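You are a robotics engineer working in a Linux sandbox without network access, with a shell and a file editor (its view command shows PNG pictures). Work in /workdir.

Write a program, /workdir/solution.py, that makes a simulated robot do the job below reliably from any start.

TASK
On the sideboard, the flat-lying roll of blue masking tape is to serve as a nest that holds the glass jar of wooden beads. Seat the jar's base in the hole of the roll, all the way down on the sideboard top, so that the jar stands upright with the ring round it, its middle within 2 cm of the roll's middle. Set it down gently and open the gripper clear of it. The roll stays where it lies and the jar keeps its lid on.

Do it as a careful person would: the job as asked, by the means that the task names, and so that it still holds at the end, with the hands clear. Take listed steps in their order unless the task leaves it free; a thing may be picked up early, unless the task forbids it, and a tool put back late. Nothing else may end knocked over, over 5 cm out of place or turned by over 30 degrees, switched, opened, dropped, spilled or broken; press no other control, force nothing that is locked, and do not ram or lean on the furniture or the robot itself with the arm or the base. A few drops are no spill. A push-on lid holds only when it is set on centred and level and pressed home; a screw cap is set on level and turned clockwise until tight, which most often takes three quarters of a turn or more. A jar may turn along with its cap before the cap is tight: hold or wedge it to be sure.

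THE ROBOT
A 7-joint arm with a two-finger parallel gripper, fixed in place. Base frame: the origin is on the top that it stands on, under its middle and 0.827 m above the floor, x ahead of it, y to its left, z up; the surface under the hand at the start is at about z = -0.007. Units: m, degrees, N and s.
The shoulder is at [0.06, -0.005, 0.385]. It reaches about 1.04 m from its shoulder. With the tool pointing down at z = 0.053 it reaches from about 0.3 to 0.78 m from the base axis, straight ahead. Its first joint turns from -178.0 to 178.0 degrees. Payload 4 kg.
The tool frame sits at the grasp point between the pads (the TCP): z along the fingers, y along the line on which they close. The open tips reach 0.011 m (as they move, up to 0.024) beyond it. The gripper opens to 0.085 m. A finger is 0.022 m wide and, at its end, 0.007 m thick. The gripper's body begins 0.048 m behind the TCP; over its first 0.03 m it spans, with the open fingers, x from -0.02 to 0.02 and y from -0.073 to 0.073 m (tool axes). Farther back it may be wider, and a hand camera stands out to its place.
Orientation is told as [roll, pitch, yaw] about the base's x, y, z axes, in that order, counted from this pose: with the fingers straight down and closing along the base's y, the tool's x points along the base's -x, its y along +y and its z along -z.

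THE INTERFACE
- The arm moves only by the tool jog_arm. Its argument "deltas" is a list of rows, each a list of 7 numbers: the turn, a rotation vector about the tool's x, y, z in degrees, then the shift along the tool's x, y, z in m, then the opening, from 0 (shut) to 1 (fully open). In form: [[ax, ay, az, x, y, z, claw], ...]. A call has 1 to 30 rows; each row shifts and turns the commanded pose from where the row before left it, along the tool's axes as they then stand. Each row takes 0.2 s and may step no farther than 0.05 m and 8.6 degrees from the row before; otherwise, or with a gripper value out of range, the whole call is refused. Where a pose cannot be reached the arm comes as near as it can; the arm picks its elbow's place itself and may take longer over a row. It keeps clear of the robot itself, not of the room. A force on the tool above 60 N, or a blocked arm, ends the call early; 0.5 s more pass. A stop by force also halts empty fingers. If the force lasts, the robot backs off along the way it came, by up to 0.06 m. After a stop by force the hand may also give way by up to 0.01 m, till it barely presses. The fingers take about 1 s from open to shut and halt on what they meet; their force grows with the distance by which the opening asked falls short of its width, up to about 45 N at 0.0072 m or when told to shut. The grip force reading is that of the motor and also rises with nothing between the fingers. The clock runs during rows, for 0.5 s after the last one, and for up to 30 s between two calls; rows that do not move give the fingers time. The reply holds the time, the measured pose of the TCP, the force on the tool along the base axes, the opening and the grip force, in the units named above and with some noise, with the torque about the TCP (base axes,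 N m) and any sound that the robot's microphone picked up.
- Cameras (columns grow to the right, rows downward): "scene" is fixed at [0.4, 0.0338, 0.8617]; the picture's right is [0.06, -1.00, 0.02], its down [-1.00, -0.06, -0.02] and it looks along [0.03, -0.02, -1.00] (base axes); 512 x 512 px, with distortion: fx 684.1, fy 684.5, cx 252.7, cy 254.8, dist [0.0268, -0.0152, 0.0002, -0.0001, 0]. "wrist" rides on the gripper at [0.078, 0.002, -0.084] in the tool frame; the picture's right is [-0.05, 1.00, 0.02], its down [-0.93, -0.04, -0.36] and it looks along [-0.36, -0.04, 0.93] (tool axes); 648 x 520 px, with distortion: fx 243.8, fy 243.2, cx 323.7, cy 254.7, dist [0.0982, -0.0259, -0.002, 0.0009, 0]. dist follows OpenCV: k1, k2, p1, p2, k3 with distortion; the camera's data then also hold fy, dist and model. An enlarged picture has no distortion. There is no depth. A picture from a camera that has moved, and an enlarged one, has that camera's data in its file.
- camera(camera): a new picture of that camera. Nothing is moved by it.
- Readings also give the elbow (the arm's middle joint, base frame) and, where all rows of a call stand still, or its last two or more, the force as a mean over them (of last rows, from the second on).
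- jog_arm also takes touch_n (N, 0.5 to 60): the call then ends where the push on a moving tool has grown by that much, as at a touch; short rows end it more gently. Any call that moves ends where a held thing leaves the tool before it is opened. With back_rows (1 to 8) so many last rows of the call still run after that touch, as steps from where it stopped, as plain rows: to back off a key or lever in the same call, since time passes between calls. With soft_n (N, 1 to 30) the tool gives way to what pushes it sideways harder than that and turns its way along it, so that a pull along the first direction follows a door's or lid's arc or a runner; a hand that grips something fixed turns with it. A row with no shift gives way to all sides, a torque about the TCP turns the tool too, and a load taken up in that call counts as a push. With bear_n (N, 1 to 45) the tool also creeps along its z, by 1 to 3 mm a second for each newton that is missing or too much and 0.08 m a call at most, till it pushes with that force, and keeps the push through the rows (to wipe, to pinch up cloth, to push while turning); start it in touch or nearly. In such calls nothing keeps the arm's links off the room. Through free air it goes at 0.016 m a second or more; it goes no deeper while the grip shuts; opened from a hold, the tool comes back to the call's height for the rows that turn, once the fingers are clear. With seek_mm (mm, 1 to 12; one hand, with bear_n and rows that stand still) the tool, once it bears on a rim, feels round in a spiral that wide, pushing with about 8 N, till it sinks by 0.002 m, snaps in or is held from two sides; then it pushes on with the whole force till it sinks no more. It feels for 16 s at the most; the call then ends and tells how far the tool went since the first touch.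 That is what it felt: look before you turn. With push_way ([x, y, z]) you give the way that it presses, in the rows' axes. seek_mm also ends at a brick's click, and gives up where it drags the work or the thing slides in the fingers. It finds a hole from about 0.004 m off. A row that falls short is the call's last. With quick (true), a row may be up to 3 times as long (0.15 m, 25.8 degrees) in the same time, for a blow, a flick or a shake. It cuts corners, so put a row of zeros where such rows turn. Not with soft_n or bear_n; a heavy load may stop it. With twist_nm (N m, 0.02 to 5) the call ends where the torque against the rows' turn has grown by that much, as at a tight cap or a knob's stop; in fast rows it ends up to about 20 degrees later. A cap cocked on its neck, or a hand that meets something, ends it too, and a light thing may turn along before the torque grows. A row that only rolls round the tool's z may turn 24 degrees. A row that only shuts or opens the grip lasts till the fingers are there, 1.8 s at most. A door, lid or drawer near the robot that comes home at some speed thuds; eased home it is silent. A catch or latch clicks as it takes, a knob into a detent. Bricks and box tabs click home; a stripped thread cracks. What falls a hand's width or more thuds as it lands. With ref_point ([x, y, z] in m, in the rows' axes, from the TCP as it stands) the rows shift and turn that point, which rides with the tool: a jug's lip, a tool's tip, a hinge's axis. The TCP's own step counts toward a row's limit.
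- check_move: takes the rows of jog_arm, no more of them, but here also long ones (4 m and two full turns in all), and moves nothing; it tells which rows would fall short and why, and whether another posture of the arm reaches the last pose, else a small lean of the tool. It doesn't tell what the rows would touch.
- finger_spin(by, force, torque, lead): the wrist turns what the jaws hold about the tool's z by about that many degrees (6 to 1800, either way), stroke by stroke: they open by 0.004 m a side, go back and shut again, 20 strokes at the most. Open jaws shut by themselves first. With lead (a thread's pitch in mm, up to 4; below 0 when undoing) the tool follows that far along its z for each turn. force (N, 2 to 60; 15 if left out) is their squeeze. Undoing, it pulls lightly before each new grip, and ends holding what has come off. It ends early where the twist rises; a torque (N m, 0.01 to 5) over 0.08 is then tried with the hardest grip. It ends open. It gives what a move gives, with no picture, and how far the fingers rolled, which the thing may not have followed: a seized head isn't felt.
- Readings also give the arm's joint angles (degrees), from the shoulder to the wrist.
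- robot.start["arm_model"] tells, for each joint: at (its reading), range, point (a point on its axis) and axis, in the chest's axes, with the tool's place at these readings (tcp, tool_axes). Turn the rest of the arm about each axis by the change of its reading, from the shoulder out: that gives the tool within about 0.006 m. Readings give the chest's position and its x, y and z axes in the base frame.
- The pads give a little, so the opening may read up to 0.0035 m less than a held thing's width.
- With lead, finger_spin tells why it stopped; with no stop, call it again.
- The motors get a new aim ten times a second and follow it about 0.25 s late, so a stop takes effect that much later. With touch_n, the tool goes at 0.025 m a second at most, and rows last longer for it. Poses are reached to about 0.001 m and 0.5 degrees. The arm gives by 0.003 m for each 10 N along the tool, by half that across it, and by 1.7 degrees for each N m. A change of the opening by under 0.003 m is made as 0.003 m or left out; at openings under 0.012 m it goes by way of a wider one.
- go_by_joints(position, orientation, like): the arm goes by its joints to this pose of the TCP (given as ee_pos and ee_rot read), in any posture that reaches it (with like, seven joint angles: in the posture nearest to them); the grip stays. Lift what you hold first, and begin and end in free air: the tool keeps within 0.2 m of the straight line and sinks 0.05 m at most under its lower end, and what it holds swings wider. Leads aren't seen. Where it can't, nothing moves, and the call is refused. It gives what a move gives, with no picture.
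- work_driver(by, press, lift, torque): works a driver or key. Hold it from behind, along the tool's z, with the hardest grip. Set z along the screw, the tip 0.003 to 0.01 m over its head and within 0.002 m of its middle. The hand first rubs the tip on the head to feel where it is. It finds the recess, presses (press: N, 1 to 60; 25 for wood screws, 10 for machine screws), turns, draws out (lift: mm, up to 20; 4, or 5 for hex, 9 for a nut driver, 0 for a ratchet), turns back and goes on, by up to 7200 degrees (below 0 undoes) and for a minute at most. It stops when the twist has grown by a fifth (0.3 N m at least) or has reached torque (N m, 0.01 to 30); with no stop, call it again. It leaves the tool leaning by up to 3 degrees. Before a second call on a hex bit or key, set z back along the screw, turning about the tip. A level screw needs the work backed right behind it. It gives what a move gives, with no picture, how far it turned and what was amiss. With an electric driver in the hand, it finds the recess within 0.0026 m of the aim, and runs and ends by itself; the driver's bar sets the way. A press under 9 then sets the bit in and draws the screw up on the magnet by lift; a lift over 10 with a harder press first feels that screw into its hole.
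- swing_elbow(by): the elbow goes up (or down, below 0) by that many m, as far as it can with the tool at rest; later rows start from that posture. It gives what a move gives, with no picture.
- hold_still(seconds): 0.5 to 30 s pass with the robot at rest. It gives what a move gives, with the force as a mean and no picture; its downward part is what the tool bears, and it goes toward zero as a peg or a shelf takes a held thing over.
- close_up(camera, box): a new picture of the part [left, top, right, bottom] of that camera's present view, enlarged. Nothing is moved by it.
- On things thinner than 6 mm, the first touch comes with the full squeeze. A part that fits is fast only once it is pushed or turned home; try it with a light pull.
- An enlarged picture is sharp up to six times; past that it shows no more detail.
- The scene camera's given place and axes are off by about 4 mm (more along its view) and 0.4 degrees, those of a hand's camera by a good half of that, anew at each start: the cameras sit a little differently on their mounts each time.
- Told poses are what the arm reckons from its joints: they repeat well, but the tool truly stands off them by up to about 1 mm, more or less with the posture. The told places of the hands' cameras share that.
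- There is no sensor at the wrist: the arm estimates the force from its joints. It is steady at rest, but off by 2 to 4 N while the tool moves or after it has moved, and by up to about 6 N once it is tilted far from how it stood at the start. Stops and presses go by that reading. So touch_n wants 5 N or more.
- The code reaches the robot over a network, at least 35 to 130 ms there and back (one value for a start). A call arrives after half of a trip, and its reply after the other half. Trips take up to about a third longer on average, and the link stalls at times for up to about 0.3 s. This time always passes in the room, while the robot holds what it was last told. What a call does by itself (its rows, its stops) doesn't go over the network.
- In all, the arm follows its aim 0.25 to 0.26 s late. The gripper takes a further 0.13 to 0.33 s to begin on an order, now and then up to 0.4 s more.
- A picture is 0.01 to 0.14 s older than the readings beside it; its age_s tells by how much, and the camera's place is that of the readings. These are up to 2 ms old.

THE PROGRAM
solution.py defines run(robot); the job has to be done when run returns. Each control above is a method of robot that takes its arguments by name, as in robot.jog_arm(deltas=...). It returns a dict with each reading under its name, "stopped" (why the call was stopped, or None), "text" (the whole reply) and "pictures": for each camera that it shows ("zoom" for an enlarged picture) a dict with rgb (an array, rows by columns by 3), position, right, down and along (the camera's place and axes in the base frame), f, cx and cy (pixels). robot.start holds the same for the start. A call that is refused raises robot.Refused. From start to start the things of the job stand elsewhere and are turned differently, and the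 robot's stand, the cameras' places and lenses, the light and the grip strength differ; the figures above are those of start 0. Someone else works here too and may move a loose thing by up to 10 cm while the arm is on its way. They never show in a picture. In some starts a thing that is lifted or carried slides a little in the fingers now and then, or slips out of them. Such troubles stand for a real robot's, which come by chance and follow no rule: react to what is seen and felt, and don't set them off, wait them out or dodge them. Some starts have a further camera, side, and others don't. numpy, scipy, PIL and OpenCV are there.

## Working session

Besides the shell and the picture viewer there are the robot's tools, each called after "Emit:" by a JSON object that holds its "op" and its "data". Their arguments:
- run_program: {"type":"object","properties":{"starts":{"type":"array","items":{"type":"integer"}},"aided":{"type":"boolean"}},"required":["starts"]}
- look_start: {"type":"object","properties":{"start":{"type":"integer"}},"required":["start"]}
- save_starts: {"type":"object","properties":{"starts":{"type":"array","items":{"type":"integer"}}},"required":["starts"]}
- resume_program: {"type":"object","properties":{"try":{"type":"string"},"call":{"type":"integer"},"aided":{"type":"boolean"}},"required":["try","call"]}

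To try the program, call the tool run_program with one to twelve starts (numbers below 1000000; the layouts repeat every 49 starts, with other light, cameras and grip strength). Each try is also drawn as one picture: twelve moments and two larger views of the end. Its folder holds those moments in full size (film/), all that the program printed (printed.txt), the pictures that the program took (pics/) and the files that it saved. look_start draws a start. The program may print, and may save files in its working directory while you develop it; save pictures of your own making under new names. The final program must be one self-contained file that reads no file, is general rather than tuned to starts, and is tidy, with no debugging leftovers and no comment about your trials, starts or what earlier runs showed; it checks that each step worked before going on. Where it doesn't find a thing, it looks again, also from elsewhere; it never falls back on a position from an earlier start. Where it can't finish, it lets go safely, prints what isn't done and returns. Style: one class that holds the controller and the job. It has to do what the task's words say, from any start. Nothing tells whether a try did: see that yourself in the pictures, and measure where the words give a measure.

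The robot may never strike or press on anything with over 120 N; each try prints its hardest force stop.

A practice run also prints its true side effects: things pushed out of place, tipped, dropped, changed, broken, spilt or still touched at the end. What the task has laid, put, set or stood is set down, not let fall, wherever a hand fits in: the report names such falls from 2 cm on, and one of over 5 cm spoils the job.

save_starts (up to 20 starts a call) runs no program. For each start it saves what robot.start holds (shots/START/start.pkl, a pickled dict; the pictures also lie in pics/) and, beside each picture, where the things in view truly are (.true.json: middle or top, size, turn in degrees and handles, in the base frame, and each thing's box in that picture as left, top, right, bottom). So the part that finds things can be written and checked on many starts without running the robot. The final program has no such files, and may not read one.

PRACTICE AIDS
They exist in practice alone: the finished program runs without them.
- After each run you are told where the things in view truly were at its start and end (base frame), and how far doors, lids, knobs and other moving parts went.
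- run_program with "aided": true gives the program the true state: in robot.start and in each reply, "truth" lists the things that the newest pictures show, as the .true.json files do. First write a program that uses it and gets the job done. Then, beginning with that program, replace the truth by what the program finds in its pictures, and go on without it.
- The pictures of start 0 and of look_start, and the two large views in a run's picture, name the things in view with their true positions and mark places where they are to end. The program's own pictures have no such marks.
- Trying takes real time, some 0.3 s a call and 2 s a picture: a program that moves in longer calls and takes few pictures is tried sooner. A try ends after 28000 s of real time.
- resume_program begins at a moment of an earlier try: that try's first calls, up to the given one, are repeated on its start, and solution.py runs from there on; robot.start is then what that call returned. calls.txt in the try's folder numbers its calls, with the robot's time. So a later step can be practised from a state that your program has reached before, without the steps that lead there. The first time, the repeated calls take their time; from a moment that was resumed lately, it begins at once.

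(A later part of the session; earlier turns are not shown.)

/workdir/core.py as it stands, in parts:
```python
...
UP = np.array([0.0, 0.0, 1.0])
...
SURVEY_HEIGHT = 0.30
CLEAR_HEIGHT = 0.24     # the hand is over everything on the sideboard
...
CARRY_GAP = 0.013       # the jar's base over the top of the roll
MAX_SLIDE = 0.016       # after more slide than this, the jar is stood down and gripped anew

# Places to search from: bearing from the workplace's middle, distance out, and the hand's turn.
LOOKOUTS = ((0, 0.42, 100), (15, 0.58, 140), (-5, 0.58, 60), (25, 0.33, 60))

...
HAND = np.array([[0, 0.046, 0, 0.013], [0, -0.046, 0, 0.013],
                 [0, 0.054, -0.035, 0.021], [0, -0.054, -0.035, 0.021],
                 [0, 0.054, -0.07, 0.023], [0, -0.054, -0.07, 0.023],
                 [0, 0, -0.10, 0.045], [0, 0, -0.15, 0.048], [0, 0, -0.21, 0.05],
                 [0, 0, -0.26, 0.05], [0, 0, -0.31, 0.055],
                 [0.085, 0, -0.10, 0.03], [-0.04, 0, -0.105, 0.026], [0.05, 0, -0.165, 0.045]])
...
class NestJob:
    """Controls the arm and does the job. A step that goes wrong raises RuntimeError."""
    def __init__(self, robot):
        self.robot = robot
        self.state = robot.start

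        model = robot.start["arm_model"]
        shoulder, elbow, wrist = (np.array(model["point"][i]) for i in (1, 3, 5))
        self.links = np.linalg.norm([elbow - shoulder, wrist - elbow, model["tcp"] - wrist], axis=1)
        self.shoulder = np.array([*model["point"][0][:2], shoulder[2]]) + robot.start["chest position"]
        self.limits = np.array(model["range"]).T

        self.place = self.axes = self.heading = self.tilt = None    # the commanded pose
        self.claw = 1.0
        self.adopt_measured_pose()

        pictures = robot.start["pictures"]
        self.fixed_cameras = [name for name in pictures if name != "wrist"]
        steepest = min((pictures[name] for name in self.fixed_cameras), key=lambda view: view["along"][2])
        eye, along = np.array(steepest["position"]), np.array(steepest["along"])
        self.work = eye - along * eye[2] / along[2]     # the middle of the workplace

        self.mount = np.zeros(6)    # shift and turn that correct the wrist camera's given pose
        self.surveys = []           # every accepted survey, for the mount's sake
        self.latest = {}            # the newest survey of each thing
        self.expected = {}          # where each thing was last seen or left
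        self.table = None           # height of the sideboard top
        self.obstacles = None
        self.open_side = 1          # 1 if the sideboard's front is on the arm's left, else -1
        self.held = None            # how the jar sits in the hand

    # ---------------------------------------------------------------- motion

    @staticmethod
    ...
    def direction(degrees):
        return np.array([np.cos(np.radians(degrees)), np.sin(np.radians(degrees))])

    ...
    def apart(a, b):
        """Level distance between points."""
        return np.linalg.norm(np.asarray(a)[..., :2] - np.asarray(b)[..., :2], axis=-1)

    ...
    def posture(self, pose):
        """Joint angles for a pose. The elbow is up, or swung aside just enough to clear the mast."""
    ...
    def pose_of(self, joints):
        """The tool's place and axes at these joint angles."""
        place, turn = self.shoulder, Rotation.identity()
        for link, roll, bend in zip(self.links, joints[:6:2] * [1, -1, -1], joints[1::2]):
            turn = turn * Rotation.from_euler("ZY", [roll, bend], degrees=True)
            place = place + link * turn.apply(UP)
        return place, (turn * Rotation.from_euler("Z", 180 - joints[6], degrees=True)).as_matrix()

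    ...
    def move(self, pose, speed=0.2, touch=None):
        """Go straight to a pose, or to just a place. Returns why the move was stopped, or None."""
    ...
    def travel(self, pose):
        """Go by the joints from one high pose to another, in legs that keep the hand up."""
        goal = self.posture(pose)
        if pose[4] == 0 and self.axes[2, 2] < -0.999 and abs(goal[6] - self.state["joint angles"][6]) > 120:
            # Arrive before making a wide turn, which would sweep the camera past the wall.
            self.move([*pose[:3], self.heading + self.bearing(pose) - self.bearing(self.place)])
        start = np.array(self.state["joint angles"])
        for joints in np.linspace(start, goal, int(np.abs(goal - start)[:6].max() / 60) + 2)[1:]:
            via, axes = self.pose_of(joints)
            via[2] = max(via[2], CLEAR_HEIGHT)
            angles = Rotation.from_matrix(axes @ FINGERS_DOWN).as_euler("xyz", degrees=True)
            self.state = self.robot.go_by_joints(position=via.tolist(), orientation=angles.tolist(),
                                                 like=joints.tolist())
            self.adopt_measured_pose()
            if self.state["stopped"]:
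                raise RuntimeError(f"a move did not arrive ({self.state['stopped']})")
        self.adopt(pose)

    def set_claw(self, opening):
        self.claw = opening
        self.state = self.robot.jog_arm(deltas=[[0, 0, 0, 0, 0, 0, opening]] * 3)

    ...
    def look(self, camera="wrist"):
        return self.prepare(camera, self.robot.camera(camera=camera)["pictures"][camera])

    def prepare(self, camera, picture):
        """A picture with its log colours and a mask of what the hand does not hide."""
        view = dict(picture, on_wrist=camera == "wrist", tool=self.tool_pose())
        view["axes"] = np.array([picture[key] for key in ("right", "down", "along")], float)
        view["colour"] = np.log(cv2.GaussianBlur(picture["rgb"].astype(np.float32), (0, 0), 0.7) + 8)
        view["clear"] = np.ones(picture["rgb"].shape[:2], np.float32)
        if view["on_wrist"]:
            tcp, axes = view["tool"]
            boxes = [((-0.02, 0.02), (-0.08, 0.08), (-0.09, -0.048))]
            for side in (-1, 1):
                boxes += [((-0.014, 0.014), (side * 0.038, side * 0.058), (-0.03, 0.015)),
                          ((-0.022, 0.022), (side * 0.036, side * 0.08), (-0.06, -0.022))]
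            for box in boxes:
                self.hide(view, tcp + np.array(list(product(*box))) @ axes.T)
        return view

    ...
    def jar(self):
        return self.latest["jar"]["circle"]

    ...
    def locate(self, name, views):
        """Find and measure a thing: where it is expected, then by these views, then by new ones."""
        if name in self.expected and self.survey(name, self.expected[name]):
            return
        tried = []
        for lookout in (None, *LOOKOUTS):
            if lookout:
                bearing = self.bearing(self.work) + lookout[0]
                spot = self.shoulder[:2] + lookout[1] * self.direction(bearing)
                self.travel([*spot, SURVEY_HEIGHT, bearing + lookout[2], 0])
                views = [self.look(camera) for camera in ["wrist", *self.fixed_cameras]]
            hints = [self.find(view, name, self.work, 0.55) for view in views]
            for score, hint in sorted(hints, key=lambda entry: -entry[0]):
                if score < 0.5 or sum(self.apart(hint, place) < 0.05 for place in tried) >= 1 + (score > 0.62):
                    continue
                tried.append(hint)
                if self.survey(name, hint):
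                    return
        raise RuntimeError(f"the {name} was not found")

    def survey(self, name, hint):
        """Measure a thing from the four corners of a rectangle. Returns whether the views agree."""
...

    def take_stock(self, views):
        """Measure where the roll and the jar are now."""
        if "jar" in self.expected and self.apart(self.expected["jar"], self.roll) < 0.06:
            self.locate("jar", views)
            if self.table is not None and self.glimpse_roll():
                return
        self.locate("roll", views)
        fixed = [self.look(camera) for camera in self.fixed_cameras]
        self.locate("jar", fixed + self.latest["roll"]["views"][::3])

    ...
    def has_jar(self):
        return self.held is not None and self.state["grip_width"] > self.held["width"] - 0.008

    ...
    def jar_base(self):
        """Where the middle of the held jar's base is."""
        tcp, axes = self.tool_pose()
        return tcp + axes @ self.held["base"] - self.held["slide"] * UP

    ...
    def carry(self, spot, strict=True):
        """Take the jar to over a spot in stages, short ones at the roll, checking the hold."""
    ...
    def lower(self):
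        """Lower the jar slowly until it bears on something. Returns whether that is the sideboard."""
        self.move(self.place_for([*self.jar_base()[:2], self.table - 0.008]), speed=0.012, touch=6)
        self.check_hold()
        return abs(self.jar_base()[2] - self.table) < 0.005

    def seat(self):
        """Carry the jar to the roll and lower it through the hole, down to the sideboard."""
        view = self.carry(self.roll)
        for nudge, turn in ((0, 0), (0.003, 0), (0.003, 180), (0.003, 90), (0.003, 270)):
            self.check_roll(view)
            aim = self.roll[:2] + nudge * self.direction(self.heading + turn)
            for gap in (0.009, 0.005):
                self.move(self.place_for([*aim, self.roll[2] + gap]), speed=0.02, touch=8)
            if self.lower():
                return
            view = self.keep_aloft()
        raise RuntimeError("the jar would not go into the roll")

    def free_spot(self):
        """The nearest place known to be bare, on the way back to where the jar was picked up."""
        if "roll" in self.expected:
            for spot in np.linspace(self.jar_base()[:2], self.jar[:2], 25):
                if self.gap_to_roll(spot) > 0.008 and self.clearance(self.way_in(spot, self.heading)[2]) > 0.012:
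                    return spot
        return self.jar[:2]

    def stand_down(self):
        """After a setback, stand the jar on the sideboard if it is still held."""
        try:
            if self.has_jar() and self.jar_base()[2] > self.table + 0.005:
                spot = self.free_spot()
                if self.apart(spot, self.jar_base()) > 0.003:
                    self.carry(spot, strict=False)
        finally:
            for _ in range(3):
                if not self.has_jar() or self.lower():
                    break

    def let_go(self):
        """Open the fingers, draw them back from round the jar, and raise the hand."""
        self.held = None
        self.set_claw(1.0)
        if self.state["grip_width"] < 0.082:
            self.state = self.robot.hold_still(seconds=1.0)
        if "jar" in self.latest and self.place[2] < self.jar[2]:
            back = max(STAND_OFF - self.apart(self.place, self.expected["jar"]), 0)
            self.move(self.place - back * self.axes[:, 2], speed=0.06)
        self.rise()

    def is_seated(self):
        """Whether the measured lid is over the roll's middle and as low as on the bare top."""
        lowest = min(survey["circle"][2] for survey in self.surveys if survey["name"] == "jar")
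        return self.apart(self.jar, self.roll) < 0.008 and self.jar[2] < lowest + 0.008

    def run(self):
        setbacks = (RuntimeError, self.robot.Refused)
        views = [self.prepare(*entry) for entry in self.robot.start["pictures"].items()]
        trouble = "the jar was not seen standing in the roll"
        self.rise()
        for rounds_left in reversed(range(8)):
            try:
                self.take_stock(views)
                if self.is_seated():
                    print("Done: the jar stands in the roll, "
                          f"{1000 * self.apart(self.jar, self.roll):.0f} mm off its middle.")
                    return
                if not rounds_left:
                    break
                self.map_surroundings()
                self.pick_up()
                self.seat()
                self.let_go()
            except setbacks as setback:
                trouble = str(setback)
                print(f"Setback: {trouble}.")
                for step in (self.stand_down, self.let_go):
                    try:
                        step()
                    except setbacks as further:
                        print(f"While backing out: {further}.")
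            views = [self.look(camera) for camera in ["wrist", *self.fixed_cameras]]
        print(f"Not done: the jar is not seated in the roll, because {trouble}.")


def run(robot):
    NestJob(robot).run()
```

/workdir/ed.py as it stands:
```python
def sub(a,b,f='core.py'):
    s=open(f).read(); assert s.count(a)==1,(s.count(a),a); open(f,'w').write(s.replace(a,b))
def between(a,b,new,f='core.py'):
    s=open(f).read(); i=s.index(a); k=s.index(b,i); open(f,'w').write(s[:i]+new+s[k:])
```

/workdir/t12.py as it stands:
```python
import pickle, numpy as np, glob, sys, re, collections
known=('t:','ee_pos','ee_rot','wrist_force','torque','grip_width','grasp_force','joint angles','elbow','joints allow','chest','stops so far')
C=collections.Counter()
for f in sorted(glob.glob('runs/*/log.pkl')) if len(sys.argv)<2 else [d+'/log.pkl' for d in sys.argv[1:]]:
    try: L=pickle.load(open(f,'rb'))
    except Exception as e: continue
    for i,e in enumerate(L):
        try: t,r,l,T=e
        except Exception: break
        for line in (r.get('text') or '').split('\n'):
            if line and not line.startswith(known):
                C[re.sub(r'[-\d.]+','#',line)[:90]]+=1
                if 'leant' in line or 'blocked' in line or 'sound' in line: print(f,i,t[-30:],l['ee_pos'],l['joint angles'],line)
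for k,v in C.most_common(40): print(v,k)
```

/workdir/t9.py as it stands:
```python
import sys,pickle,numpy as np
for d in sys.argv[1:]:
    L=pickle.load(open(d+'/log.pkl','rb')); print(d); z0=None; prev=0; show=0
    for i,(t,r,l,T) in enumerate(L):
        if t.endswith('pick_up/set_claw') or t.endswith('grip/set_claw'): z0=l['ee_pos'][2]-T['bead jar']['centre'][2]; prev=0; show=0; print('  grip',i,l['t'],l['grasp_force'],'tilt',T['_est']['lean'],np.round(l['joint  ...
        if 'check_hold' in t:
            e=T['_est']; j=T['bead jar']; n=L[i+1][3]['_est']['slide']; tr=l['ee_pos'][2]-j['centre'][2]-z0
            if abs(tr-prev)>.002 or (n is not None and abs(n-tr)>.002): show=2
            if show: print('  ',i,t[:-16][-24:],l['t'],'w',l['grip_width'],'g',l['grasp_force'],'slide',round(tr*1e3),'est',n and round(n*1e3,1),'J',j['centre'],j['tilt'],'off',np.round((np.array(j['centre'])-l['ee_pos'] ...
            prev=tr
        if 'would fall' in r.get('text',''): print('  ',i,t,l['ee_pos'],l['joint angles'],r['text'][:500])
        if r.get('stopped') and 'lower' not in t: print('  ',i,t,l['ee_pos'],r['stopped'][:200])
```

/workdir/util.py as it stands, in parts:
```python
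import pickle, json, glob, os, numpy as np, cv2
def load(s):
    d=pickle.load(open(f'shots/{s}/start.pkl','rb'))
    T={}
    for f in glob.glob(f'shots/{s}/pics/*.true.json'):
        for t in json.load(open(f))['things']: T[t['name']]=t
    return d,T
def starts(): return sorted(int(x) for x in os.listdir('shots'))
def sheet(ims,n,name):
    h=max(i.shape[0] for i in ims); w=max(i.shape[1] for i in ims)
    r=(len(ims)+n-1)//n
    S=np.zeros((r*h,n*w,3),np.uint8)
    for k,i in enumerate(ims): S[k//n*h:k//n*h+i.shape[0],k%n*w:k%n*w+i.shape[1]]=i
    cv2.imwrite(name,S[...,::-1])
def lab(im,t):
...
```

```bash
cd /workdir && python - <<'E'
from ed import *
sub('''        goal = self.posture(pose)
        if pose[4] == 0 and self.axes[2, 2] < -0.999 and abs(goal[6] - self.state["joint angles"][6]) > 120:
            # Arrive before making a wide turn, which would sweep the camera past the wall.
            self.move([*pose[:3], self.heading + self.bearing(pose) - self.bearing(self.place)])
        start = np.array(self.state["joint angles"])
''','''        start, goal = np.array(self.state["joint angles"]), self.posture(pose)
''')
sub('''    def set_claw(self, opening):''','''    def swing_in(self):
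        """Swing to over the workplace, so that the hand neither rises nor turns close to the wall."""
        bearing = self.bearing(self.work)
        spot = self.shoulder[:2] + self.apart(self.place, self.shoulder) * self.direction(bearing)
        self.travel([*spot, max(self.place[2], CLEAR_HEIGHT), bearing + self.state["joint angles"][6], 0])

    def set_claw(self, opening):''')
E
cat > t13.py <<'E'
from util import *
from core import *
import types
np.set_printoptions(precision=3,suppress=True,linewidth=200)
def frame(T):
    if 'sideboard top' in T:
        sb=T['sideboard top']; a=np.radians(sb['yaw']+180); ex=np.array([np.cos(a),np.sin(a),0]); ey=np.array([-ex[1],ex[0],0])
        return np.array(sb['top'])-ey*sb['size'][1]/2,np.array([ex,ey,[0,0,1]]),sb['size'][0]
    m=T['masking tape']; a=np.radians(m['yaw']+90); ex=np.array([np.cos(a),np.sin(a),0]); ey=np.array([-ex[1],ex[0],0])
    Ln=1.373*m['size'][0]/REF
    c=np.array(T['notions chest']['centre']); o=c-ey*0.062*Ln-ex*0.4*Ln; o[2]=-0.003
    return o,np.array([ex,ey,[0,0,1]]),Ln
REF=load(0)[1]['masking tape']['size'][0]
def chain(j,q):
    place,turn=j.shoulder,Rotation.identity(); P=[place]
    for link,roll,bend in zip(j.links,q[:6:2]*[1,-1,-1],q[1::2]):
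        turn=turn*Rotation.from_euler('ZY',[roll,bend],degrees=True); place=place+link*turn.apply(UP); P.append(place)
    return np.vstack([np.linspace(a,b,40) for a,b in zip(P,P[1:])])
def gaps(j,q,F):
    o,A,Ln=F; q=np.array(q); P=(chain(j,q)-o)@A.T
    d=np.c_[np.maximum(np.abs(P[:,0])-0.195*Ln,0),P[:,1]-0.034*Ln,P[:,2]-0.451*Ln]
    p,ax=j.pose_of(q); H=(p+HAND[:,:3]@ax.T-o)@A.T
    return np.linalg.norm(d,axis=1).min(),(H[:,1]+0.02-HAND[:,3]).min(),(H[:,2]-HAND[:,3]).min()
def truth(s):
    d,T=load(s)
    for f in glob.glob(f'runs/*_start{s}/log.pkl'):
        try:
            for k,v in pickle.load(open(f,'rb'))[-1][3].items(): T.setdefault(k,v)
            break
        except Exception: pass
    return d,T
if __name__=='__main__':
  for s,q in ((5,[-5.8,24.2,37.9,126.8,-25.2,36.3,-118.0]),(24,[20.0,28.5,57.6,127.9,-36.6,42.3,-116.9]),(31,[33.2,45.4,-41.6,67.0,29.9,76.7,127.8]),(31,[12.8,20.4,-23.5,104.3,8.8,57.3,91.9])):
    d,T=truth(s); j=NestJob(types.SimpleNamespace(start=d)); print('contact',s,gaps(j,q,frame(T)))
  for s in range(35):
    d,T=truth(s); F=frame(T); Q=[np.array(d['joint angles'])]
    def gbj(position,orientation,like):
        Q.append(np.array(like)); return {'ee_pos':position,'ee_rot':orientation,'joint angles':like,'stopped':None}
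    j=NestJob(types.SimpleNamespace(start=d,go_by_joints=gbj)); j.swing_in(); n=len(Q)
    j.look=lambda:None; j.find=lambda *a:(0,None)
    for k,nm in (('masking tape','roll'),('bead jar','jar')):
        if k in T: j.survey(nm,np.array(T[k]['centre']))
    m=len(Q)
    for lo in LOOKOUTS:
        b=j.bearing(j.work)+lo[0]; j.travel([*(j.shoulder[:2]+lo[1]*j.direction(b)),SURVEY_HEIGHT,b+lo[2],0])
    G=[np.array([gaps(j,q,F) for q in np.linspace(a,b,15)]).min(0) for a,b in zip(Q,Q[1:])]
    print(s,'start',np.array(gaps(j,Q[0],F)),'swing',np.min(G[:n-1],0),'dj7',round(Q[n-1][6]-Q[0][6]),'survey',np.min(G[n-1:m-1],0),'lookouts',np.min(G[m-1:],0))
E
python t13.py
```

```text
contact 5 (np.float64(0.04835100239356034), np.float64(0.010929581929485122), np.float64(0.20088202385886916))
contact 24 (np.float64(0.045621489550708924), np.float64(0.008994197113204573), np.float64(0.20188232721816465))
contact 31 (np.float64(0.0875623518073096), np.float64(0.19638851367316792), np.float64(0.2910375480985305))
contact 31 (np.float64(0.04206440979368873), np.float64(0.03680367918895702), np.float64(0.28761307603295905))
0 start [0.101 0.045 0.321] swing [0.101 0.045 0.311] dj7 0 survey [0.206 0.181 0.294] lookouts [0.242 0.221 0.294]
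1 start [0.239 0.409 0.283] swing [0.239 0.322 0.277] dj7 0 survey [0.223 0.205 0.286] lookouts [0.262 0.313 0.292]
2 start [ 0.069 -0.004  0.316] swing [ 0.069 -0.004  0.311] dj7 0 survey [0.23  0.192 0.295] lookouts [0.206 0.168 0.295]
3 start [ 0.077 -0.005  0.309] swing [ 0.077 -0.005  0.305] dj7 0 survey [0.194 0.135 0.288] lookouts [0.161 0.079 0.288]
4 start [0.076 0.013 0.222] swing [0.076 0.013 0.222] dj7 0 survey [0.192 0.15  0.231] lookouts [0.138 0.097 0.291]
5 start [0.054 0.01  0.186] swing [0.054 0.01  0.186] dj7 0 survey [0.152 0.104 0.235] lookouts [0.151 0.08  0.295]
6 start [0.139 0.279 0.26 ] swing [0.139 0.279 0.241] dj7 0 survey [0.241 0.274 0.267] lookouts [0.251 0.309 0.292]
7 start [0.181 0.324 0.281] swing [0.181 0.277 0.268] dj7 0 survey [0.241 0.277 0.286] lookouts [0.236 0.245 0.292]
8 start [0.212 0.428 0.281] swing [0.18 0.21 0.28] dj7 0 survey [0.171 0.162 0.282] lookouts [0.169 0.169 0.296]
9 start [ 0.07  -0.003  0.189] swing [ 0.07  -0.003  0.189] dj7 0 survey [0.249 0.204 0.232] lookouts [0.217 0.188 0.292]
10 start [0.284 0.461 0.209] swing [0.231 0.23  0.209] dj7 0 survey [0.214 0.185 0.229] lookouts [0.201 0.178 0.289]
11 start [0.242 0.44  0.288] swing [0.242 0.31  0.282] dj7 0 survey [0.228 0.213 0.29 ] lookouts [0.248 0.299 0.29 ]
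12 start [0.231 0.382 0.296] swing [0.231 0.382 0.293] dj7 0 survey [0.235 0.276 0.295] lookouts [0.246 0.35  0.295]
13 start [0.232 0.41  0.265] swing [0.232 0.348 0.262] dj7 0 survey [0.205 0.181 0.268] lookouts [0.238 0.345 0.288]
14 start [0.192 0.375 0.258] swing [0.192 0.242 0.237] dj7 0 survey [0.215 0.174 0.266] lookouts [0.223 0.198 0.292]
15 start [0.325 0.536 0.232] swing [0.31  0.397 0.23 ] dj7 0 survey [0.276 0.273 0.234] lookouts [0.286 0.349 0.291]
16 start [0.28  0.538 0.239] swing [0.24  0.313 0.238] dj7 0 survey [0.183 0.18  0.242] lookouts [0.204 0.252 0.295]
17 start [0.27  0.515 0.301] swing [0.21  0.226 0.299] dj7 0 survey [0.136 0.114 0.287] lookouts [0.189 0.18  0.287]
18 start [0.181 0.087 0.323] swing [0.181 0.087 0.302] dj7 0 survey [0.203 0.198 0.294] lookouts [0.202 0.202 0.294]
19 start [0.314 0.536 0.277] swing [0.256 0.257 0.275] dj7 0 survey [0.22  0.196 0.28 ] lookouts [0.223 0.211 0.292]
20 start [0.181 0.349 0.286] swing [0.181 0.272 0.279] dj7 0 survey [0.183 0.181 0.288] lookouts [0.196 0.254 0.288]
21 start [0.278 0.27  0.21 ] swing [0.244 0.177 0.21 ] dj7 0 survey [0.241 0.177 0.228] lookouts [0.219 0.182 0.288]
22 start [0.232 0.401 0.208] swing [0.225 0.237 0.207] dj7 0 survey [0.211 0.18  0.228] lookouts [0.213 0.196 0.288]
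23 start [0.217 0.362 0.312] swing [0.217 0.293 0.306] dj7 0 survey [0.212 0.187 0.295] lookouts [0.241 0.277 0.295]
24 start [0.054 0.007 0.186] swing [0.054 0.007 0.182] dj7 0 survey [0.179 0.172 0.23 ] lookouts [0.182 0.212 0.29 ]
25 start [0.137 0.069 0.302] swing [0.137 0.069 0.281] dj7 0 survey [0.219 0.237 0.296] lookouts [0.229 0.288 0.296]
26 start [0.207 0.37  0.207] swing [0.207 0.266 0.207] dj7 0 survey [0.209 0.253 0.236] lookouts [0.214 0.248 0.296]
27 start [0.153 0.315 0.209] swing [0.153 0.223 0.192] dj7 0 survey [0.193 0.182 0.236] lookouts [0.227 0.179 0.296]
28 start [0.236 0.134 0.299] swing [0.179 0.083 0.281] dj7 0 survey [0.179 0.082 0.288] lookouts [0.154 0.02  0.288]
29 start [0.133 0.043 0.313] swing [0.133 0.043 0.302] dj7 0 survey [0.233 0.144 0.293] lookouts [0.205 0.121 0.293]
30 start [0.279 0.45  0.289] swing [0.247 0.232 0.281] dj7 0 survey [0.241 0.204 0.292] lookouts [0.214 0.174 0.292]
31 start [0.084 0.074 0.261] swing [0.084 0.074 0.261] dj7 0 survey [0.152 0.194 0.262] lookouts [0.154 0.209 0.287]
32 start [0.186 0.35  0.216] swing [0.186 0.35  0.216] dj7 0 survey [0.165 0.212 0.227] lookouts [0.15  0.284 0.281]
33 start [0.301 0.572 0.208] swing [0.239 0.24  0.208] dj7 0 survey [0.231 0.204 0.231] lookouts [0.222 0.187 0.291]
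34 start [0.136 0.09  0.29 ] swing [0.136 0.09  0.275] dj7 0 survey [0.205 0.161 0.285] lookouts [0.173 0.15  0.29 ]
```

```bash
cd /workdir && python - <<'E'
from ed import *
sub('LOOKOUTS = ((0, 0.42, 100), (15, 0.58, 140), (-5, 0.58, 60), (25, 0.33, 60))','LOOKOUTS = ((5, 0.42, 100), (18, 0.58, 140), (3, 0.55, 60), (28, 0.33, 60))')
sub('''        self.held = None            # how the jar sits in the hand
''','''        self.held = None            # how the jar sits in the hand
        self.trouble = "it was not seen standing there"
        self.first_views = [self.prepare(*entry) for entry in pictures.items()]
''')
sub('''    def take_stock(self, views):
        """Measure where the roll and the jar are now."""
''','''    def take_stock(self):
        """Measure where the roll and the jar are now."""
        views, self.first_views = self.first_views or self.look_around(), None
''')
sub('''                views = [self.look(camera) for camera in ["wrist", *self.fixed_cameras]]
            hints''','''                views = self.look_around()
            hints''')
sub('''    def prepare(self, camera, picture):''','''    def look_around(self):
        return [self.look(camera) for camera in ["wrist", *self.fixed_cameras]]

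    def prepare(self, camera, picture):''')
sub('''            view = self.keep_aloft()
        raise RuntimeError("the jar would not go into the roll")''','''            view = self.keep_aloft()
        del self.expected["roll"]
        raise RuntimeError("the jar would not go into the roll")''')
between('''    def stand_down(self):''','''    def let_go(self):''','''    def stand_down(self):
        """After a setback, stand a jar that is still held on the sideboard: near by, or where it was."""
        if not self.has_jar():
            return
        for spot in (self.free_spot(), self.jar[:2]):
            base = self.jar_base()
            if base[2] > self.table + 0.005 and self.apart(spot, base) > 0.003:
                self.attempt(lambda: self.carry(spot, strict=False))
            if not self.has_jar() or self.lower() or self.lower():
                return
        raise RuntimeError("the jar did not come all the way down to the sideboard")

''')
between('''    def run(self):''','''def run(robot):''','''    def attempt(self, *steps):
        """Take these steps until one goes wrong. Returns whether none did."""
        try:
            for step in steps:
                step()
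        except (RuntimeError, self.robot.Refused) as setback:
            self.trouble = str(setback)
            print(f"Setback: {setback}.")
            return False
        return True

    def run(self):
        self.attempt(self.swing_in)
        for rounds_left in reversed(range(ROUNDS)):
            if not self.attempt(self.take_stock):
                continue
            if self.is_seated():
                off = 1000 * self.apart(self.jar, self.roll)
                print(f"Done: the jar stands in the roll, {off:.0f} mm off its middle.")
                return
            if rounds_left:
                if not self.attempt(self.map_surroundings, self.pick_up, self.seat):
                    self.attempt(self.stand_down)
                self.attempt(self.let_go)
        print(f"Not done: the jar is not seated in the roll; {self.trouble}.")


''')
sub('''MAX_SLIDE = 0.016       # after more slide than this, the jar is stood down and gripped anew
''','''MAX_SLIDE = 0.016       # after more slide than this, the jar is stood down and gripped anew
ROUNDS = 9              # of measuring and trying, before the job is given up
''')
E
cat > faults.py <<'E'


_Base = NestJob
class NestJob(_Base):
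    def __init__(s, robot):
        super().__init__(robot)
        key = tuple(np.round(robot.start['ee_pos'][:2], 2))
        s.fault = min(FAULTS, key=lambda f: np.hypot(f[0][0]-key[0], f[0][1]-key[1]))[1]; print('FAULT', s.fault)
    def pick_up(s):
        f = s.fault
        if f and f[0] in ('jar', 'roll'):
            s.fault = None
            c = s.latest[f[0]]['circle'] + [*f[1:], 0, 0]
            s.latest[f[0]], s.expected[f[0]] = dict(s.latest[f[0]], circle=c), c
        super().pick_up()
    def keep_aloft(s, strict=True):
        f = s.fault
        if f and f[0] == 'slip' and s.jar_base()[2] > s.table + 0.02 and s.apart(s.jar_base(), s.roll) < f[1]:
            s.fault = None; print('loosen at', s.apart(s.jar_base(), s.roll))
            o = (s.state['grip_width'] + 0.004) / 0.085
            s.state = s.robot.jog_arm(deltas=[[0]*6+[o]]*2 + [[0]*7]*3)
        return super().keep_aloft(strict)
E
cat > mk.py <<'E'
import sys
from util import load
F=eval(sys.argv[1]); L=[(load(s)[0]['ee_pos'][:2],f) for s,f in F.items()]
open('solution.py','w').write(open('core.py').read()+f'\nFAULTS={L!r}\n'+open('faults.py').read()+open('shim.py').read())
E
python mk.py "{5:('jar',0.06,-0.05),24:('roll',-0.05,-0.04)}" && python -c "import solution" && python t13.py | head -8
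```

```text
contact 5 (np.float64(0.04835100239356034), np.float64(0.010929581929485122), np.float64(0.20088202385886916))
contact 24 (np.float64(0.045621489550708924), np.float64(0.008994197113204573), np.float64(0.20188232721816465))
contact 31 (np.float64(0.0875623518073096), np.float64(0.19638851367316792), np.float64(0.2910375480985305))
contact 31 (np.float64(0.04206440979368873), np.float64(0.03680367918895702), np.float64(0.28761307603295905))
0 start [0.101 0.045 0.321] swing [0.101 0.045 0.311] dj7 0 survey [0.206 0.181 0.294] lookouts [0.258 0.248 0.294]
1 start [0.239 0.409 0.283] swing [0.239 0.322 0.277] dj7 0 survey [0.223 0.205 0.286] lookouts [0.265 0.368 0.292]
2 start [ 0.069 -0.004  0.316] swing [ 0.069 -0.004  0.311] dj7 0 survey [0.23  0.192 0.295] lookouts [0.236 0.245 0.295]
3 start [ 0.077 -0.005  0.309] swing [ 0.077 -0.005  0.305] dj7 0 survey [0.194 0.135 0.288] lookouts [0.212 0.168 0.288]
```

Emit:
{"op": "run_program", "data": {"starts": [5,24], "aided": true}}

```text
start 5: the program ran to its end; ended at 152 s after 106 calls; force stops 0; side effects: none; picture: runs/016_start5/film.png
truly, at the start (base frame, m): bead jar middle [0.415, 0.085, 0.047], turned -72.0 degrees; sideboard top top [0.117, -0.037, -0.008], turned 175.0 degrees; small bowl middle [0.392, -0.119, 0.031], turned -110.0 degrees; kitchen scale middle [0.393, -0.118, 0.0], turned 160.0 degrees; kitchen scale tare button middle [0.371, -0.023, 0.01], slid to -0.0 (shut 0.0, open 0.002); notions chest top right drawer middle [0.574, -0.165, 0.131], slid to 0.0 (shut 0.0, open 0.105); notions chest middle right drawer middle [0.574, -0.165, 0.074], slid to 0.0 (shut 0.0, open 0.105); lid middle [0.415, 0.085, 0.103], turned -72.0 degrees; notions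 chest bottom right drawer middle [0.574, -0.165, 0.017], slid to 0.0 (shut 0.0, open 0.105); notions chest middle [0.631, -0.176, 0.081], turned -95.0 degrees; woven sample cloth middle [0.109, -0.018, -0.008], its own corners [[0.238, 0.116, -0.007], [0.009, 0.137, -0.007], [-0.018, -0.148, -0.007], [0.211, -0.169, -0.007]], 100% lying open; notions chest top left drawer middle [0.689, -0.175, 0.131], slid to 0.0 (shut 0.0, open 0.105); notions chest middle left drawer middle [0.689, -0.175, 0.074], slid to 0.0 (shut 0.0, open 0.105); notions chest bottom left drawer middle [0.689, -0.175, 0.017], slid to 0.0 (shut 0.0, open 0.105); masking tape middle [0.694, -0.028, 0.004], turned -95.0 degrees
truly, at the end (base frame, m): bead jar middle [0.695, -0.028, 0.047], turned -88.0 degrees; sideboard top top [0.117, -0.037, -0.008], turned 175.0 degrees; lid middle [0.695, -0.028, 0.103], turned -88.0 degrees; notions chest top left drawer middle [0.689, -0.175, 0.131], slid to 0.0 (shut 0.0, open 0.105); notions chest top right drawer middle [0.574, -0.165, 0.131], slid to 0.0 (shut 0.0, open 0.105); notions chest middle left drawer middle [0.689, -0.175, 0.074], slid to 0.0 (shut 0.0, open 0.105); notions chest middle [0.631, -0.176, 0.081], turned -95.0 degrees; masking tape middle [0.694, -0.028, 0.004], turned -95.0 degrees; notions chest middle right drawer middle [0.574, -0.165, 0.074], slid to 0.0 (shut 0.0, open 0.105); notions chest bottom left drawer middle [0.689, -0.175, 0.017], slid to 0.0 (shut 0.0, open 0.105); notions chest bottom right drawer middle [0.574, -0.165, 0.017], slid to 0.0 (shut 0.0, open 0.105); small bowl middle [0.392, -0.119, 0.031], turned -110.0 degrees; kitchen scale tare button middle [0.371, -0.023, 0.01], slid to -0.0 (shut 0.0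, open 0.002); kitchen scale middle [0.393, -0.118, 0.0], turned 160.0 degrees
truly, parts that move: kitchen scale tare button slides from 0 (shut) to 2 (open) mm: -0 at the start, -0 to -0 on the way, -0 at the end; notions chest top right drawer slides from 0 (shut) to 105 (open) mm: 0 at the start, 0 to 0 on the way, 0 at the end; notions chest middle right drawer slides from 0 (shut) to 105 (open) mm: 0 at the start, 0 to 0 on the way, 0 at the end; notions chest bottom right drawer slides from 0 (shut) to 105 (open) mm: 0 at the start, 0 to 0 on the way, 0 at the end; notions chest top left drawer slides from 0 (shut) to 105 (open) mm: 0 at the start, 0 to 0 on the way, 0 at the end; notions chest middle left drawer slides from 0 (shut) to 105 (open) mm: 0 at the start, 0 to 0 on the way, 0 at the end; notions chest bottom left drawer slides from 0 (shut) to 105 (open) mm: 0 at the start, 0 to 0 on the way, 0 at the end; top sideboard drawer slides from 0 (shut) to 293 (open) mm: 0 at the start, 0 to 0 on the way, 0 at the end
FAULT ('jar', 0.06, -0.05)
Setback: the jar is no longer seen where it was measured.
Done: the jar stands in the roll, 1 mm off its middle.

start 24: the program ran to its end; ended at 202 s after 156 calls; force stops 0; side effects: none; picture: runs/016_start24/film.png
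truly, at the start (base frame, m): bead jar middle [0.424, 0.149, 0.051], turned -151.0 degrees; sideboard top top [0.138, -0.014, -0.003], turned -174.0 degrees; small bowl middle [0.386, -0.029, 0.035], turned -61.0 degrees; kitchen scale middle [0.385, -0.027, 0.005], turned -151.0 degrees; kitchen scale tare button middle [0.301, 0.019, 0.015], slid to -0.0 (shut 0.0, open 0.002); notions chest top right drawer middle [0.605, -0.05, 0.134], slid to 0.0 (shut 0.0, open 0.103); notions chest middle right drawer middle [0.605, -0.05, 0.078], slid to 0.0 (shut 0.0, open 0.103); lid middle [0.424, 0.149, 0.107], turned -151.0 degrees; notions chest bottom right drawer middle [0.605, -0.05, 0.022], slid to 0.0 (shut 0.0, open 0.103); woven sample cloth middle [0.126, 0.003, -0.003], its own corners [[0.225, 0.157, -0.003], [0.0, 0.133, -0.003], [0.029, -0.149, -0.003], [0.254, -0.124, -0.003]], 100% lying open; notions chest middle [0.662, -0.049, 0.085], turned -84.0 degrees; notions chest top left drawer middle [0.718, -0.037, 0.134], slid to 0.0 (shut 0.0, open 0.103); notions chest middle left drawer middle [0.718, -0.037, 0.078], slid to 0.0 (shut 0.0, open 0.103); notions chest bottom left drawer middle [0.718, -0.037, 0.022], slid to 0.0 (shut 0.0, open 0.103)
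truly, at the end (base frame, m): bead jar middle [0.639, 0.183, 0.051], turned -151.0 degrees; sideboard top top [0.138, -0.014, -0.003], turned -174.0 degrees; lid middle [0.639, 0.183, 0.107], turned -151.0 degrees; masking tape middle [0.639, 0.183, 0.008], turned -84.0 degrees; notions chest top right drawer middle [0.605, -0.05, 0.134], slid to 0.0 (shut 0.0, open 0.103); notions chest top left drawer middle [0.718, -0.037, 0.134], slid to 0.0 (shut 0.0, open 0.103); notions chest middle right drawer middle [0.605, -0.05, 0.078], slid to 0.0 (shut 0.0, open 0.103); notions chest middle [0.662, -0.049, 0.085], turned -84.0 degrees; notions chest middle left drawer middle [0.718, -0.037, 0.078], slid to 0.0 (shut 0.0, open 0.103); notions chest bottom right drawer middle [0.605, -0.05, 0.022], slid to 0.0 (shut 0.0, open 0.103); notions chest bottom left drawer middle [0.718, -0.037, 0.022], slid to 0.0 (shut 0.0, open 0.103); small bowl middle [0.386, -0.029, 0.035], turned -61.0 degrees; kitchen scale middle [0.385, -0.027, 0.005], turned -151.0 degrees
truly, parts that move: kitchen scale tare button slides from 0 (shut) to 2 (open) mm: -0 at the start, -0 to -0 on the way, -0 at the end; notions chest top right drawer slides from 0 (shut) to 103 (open) mm: 0 at the start, 0 to 0 on the way, 0 at the end; notions chest middle right drawer slides from 0 (shut) to 103 (open) mm: 0 at the start, 0 to 0 on the way, 0 at the end; notions chest bottom right drawer slides from 0 (shut) to 103 (open) mm: 0 at the start, 0 to 0 on the way, 0 at the end; notions chest top left drawer slides from 0 (shut) to 103 (open) mm: 0 at the start, 0 to 0 on the way, 0 at the end; notions chest middle left drawer slides from 0 (shut) to 103 (open) mm: 0 at the start, 0 to 0 on the way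, 0 at the end; notions chest bottom left drawer slides from 0 (shut) to 103 (open) mm: 0 at the start, 0 to 0 on the way, 0 at the end; top sideboard drawer slides from 0 (shut) to 290 (open) mm: 0 at the start, 0 to 0 on the way, 0 at the end
FAULT ('roll', -0.05, -0.04)
Setback: the roll is no longer seen where it was measured.
Done: the jar stands in the roll, 1 mm off its middle.
```

```bash
cd /workdir && python t12.py runs/016_* && python t9.py runs/016_* && python mk.py "{1:('slip',0.075),2:('slip',0.05),3:('slip',0.025),6:('roll',0.0,0.012),7:('roll',0.02,0.0),11:('jar',0.004,0.005)}"
```

```text
122 taken
8 every row is in reach
7 mean force: [#, #, #]
3 stopped in row #: the force on the tool changed by as much as was asked; the commanded pos
runs/016_start24
  grip 34 66.6 85.3 tilt 72.0 [  68   80    8   94 -128  -69   10]
  grip 115 159.1 86.0 tilt 72.0 [  71   80    9   98 -125  -66    7]
runs/016_start5
  grip 63 107.2 82.4 tilt 72.0 [  67   81    9  105 -122  -61    0]
```

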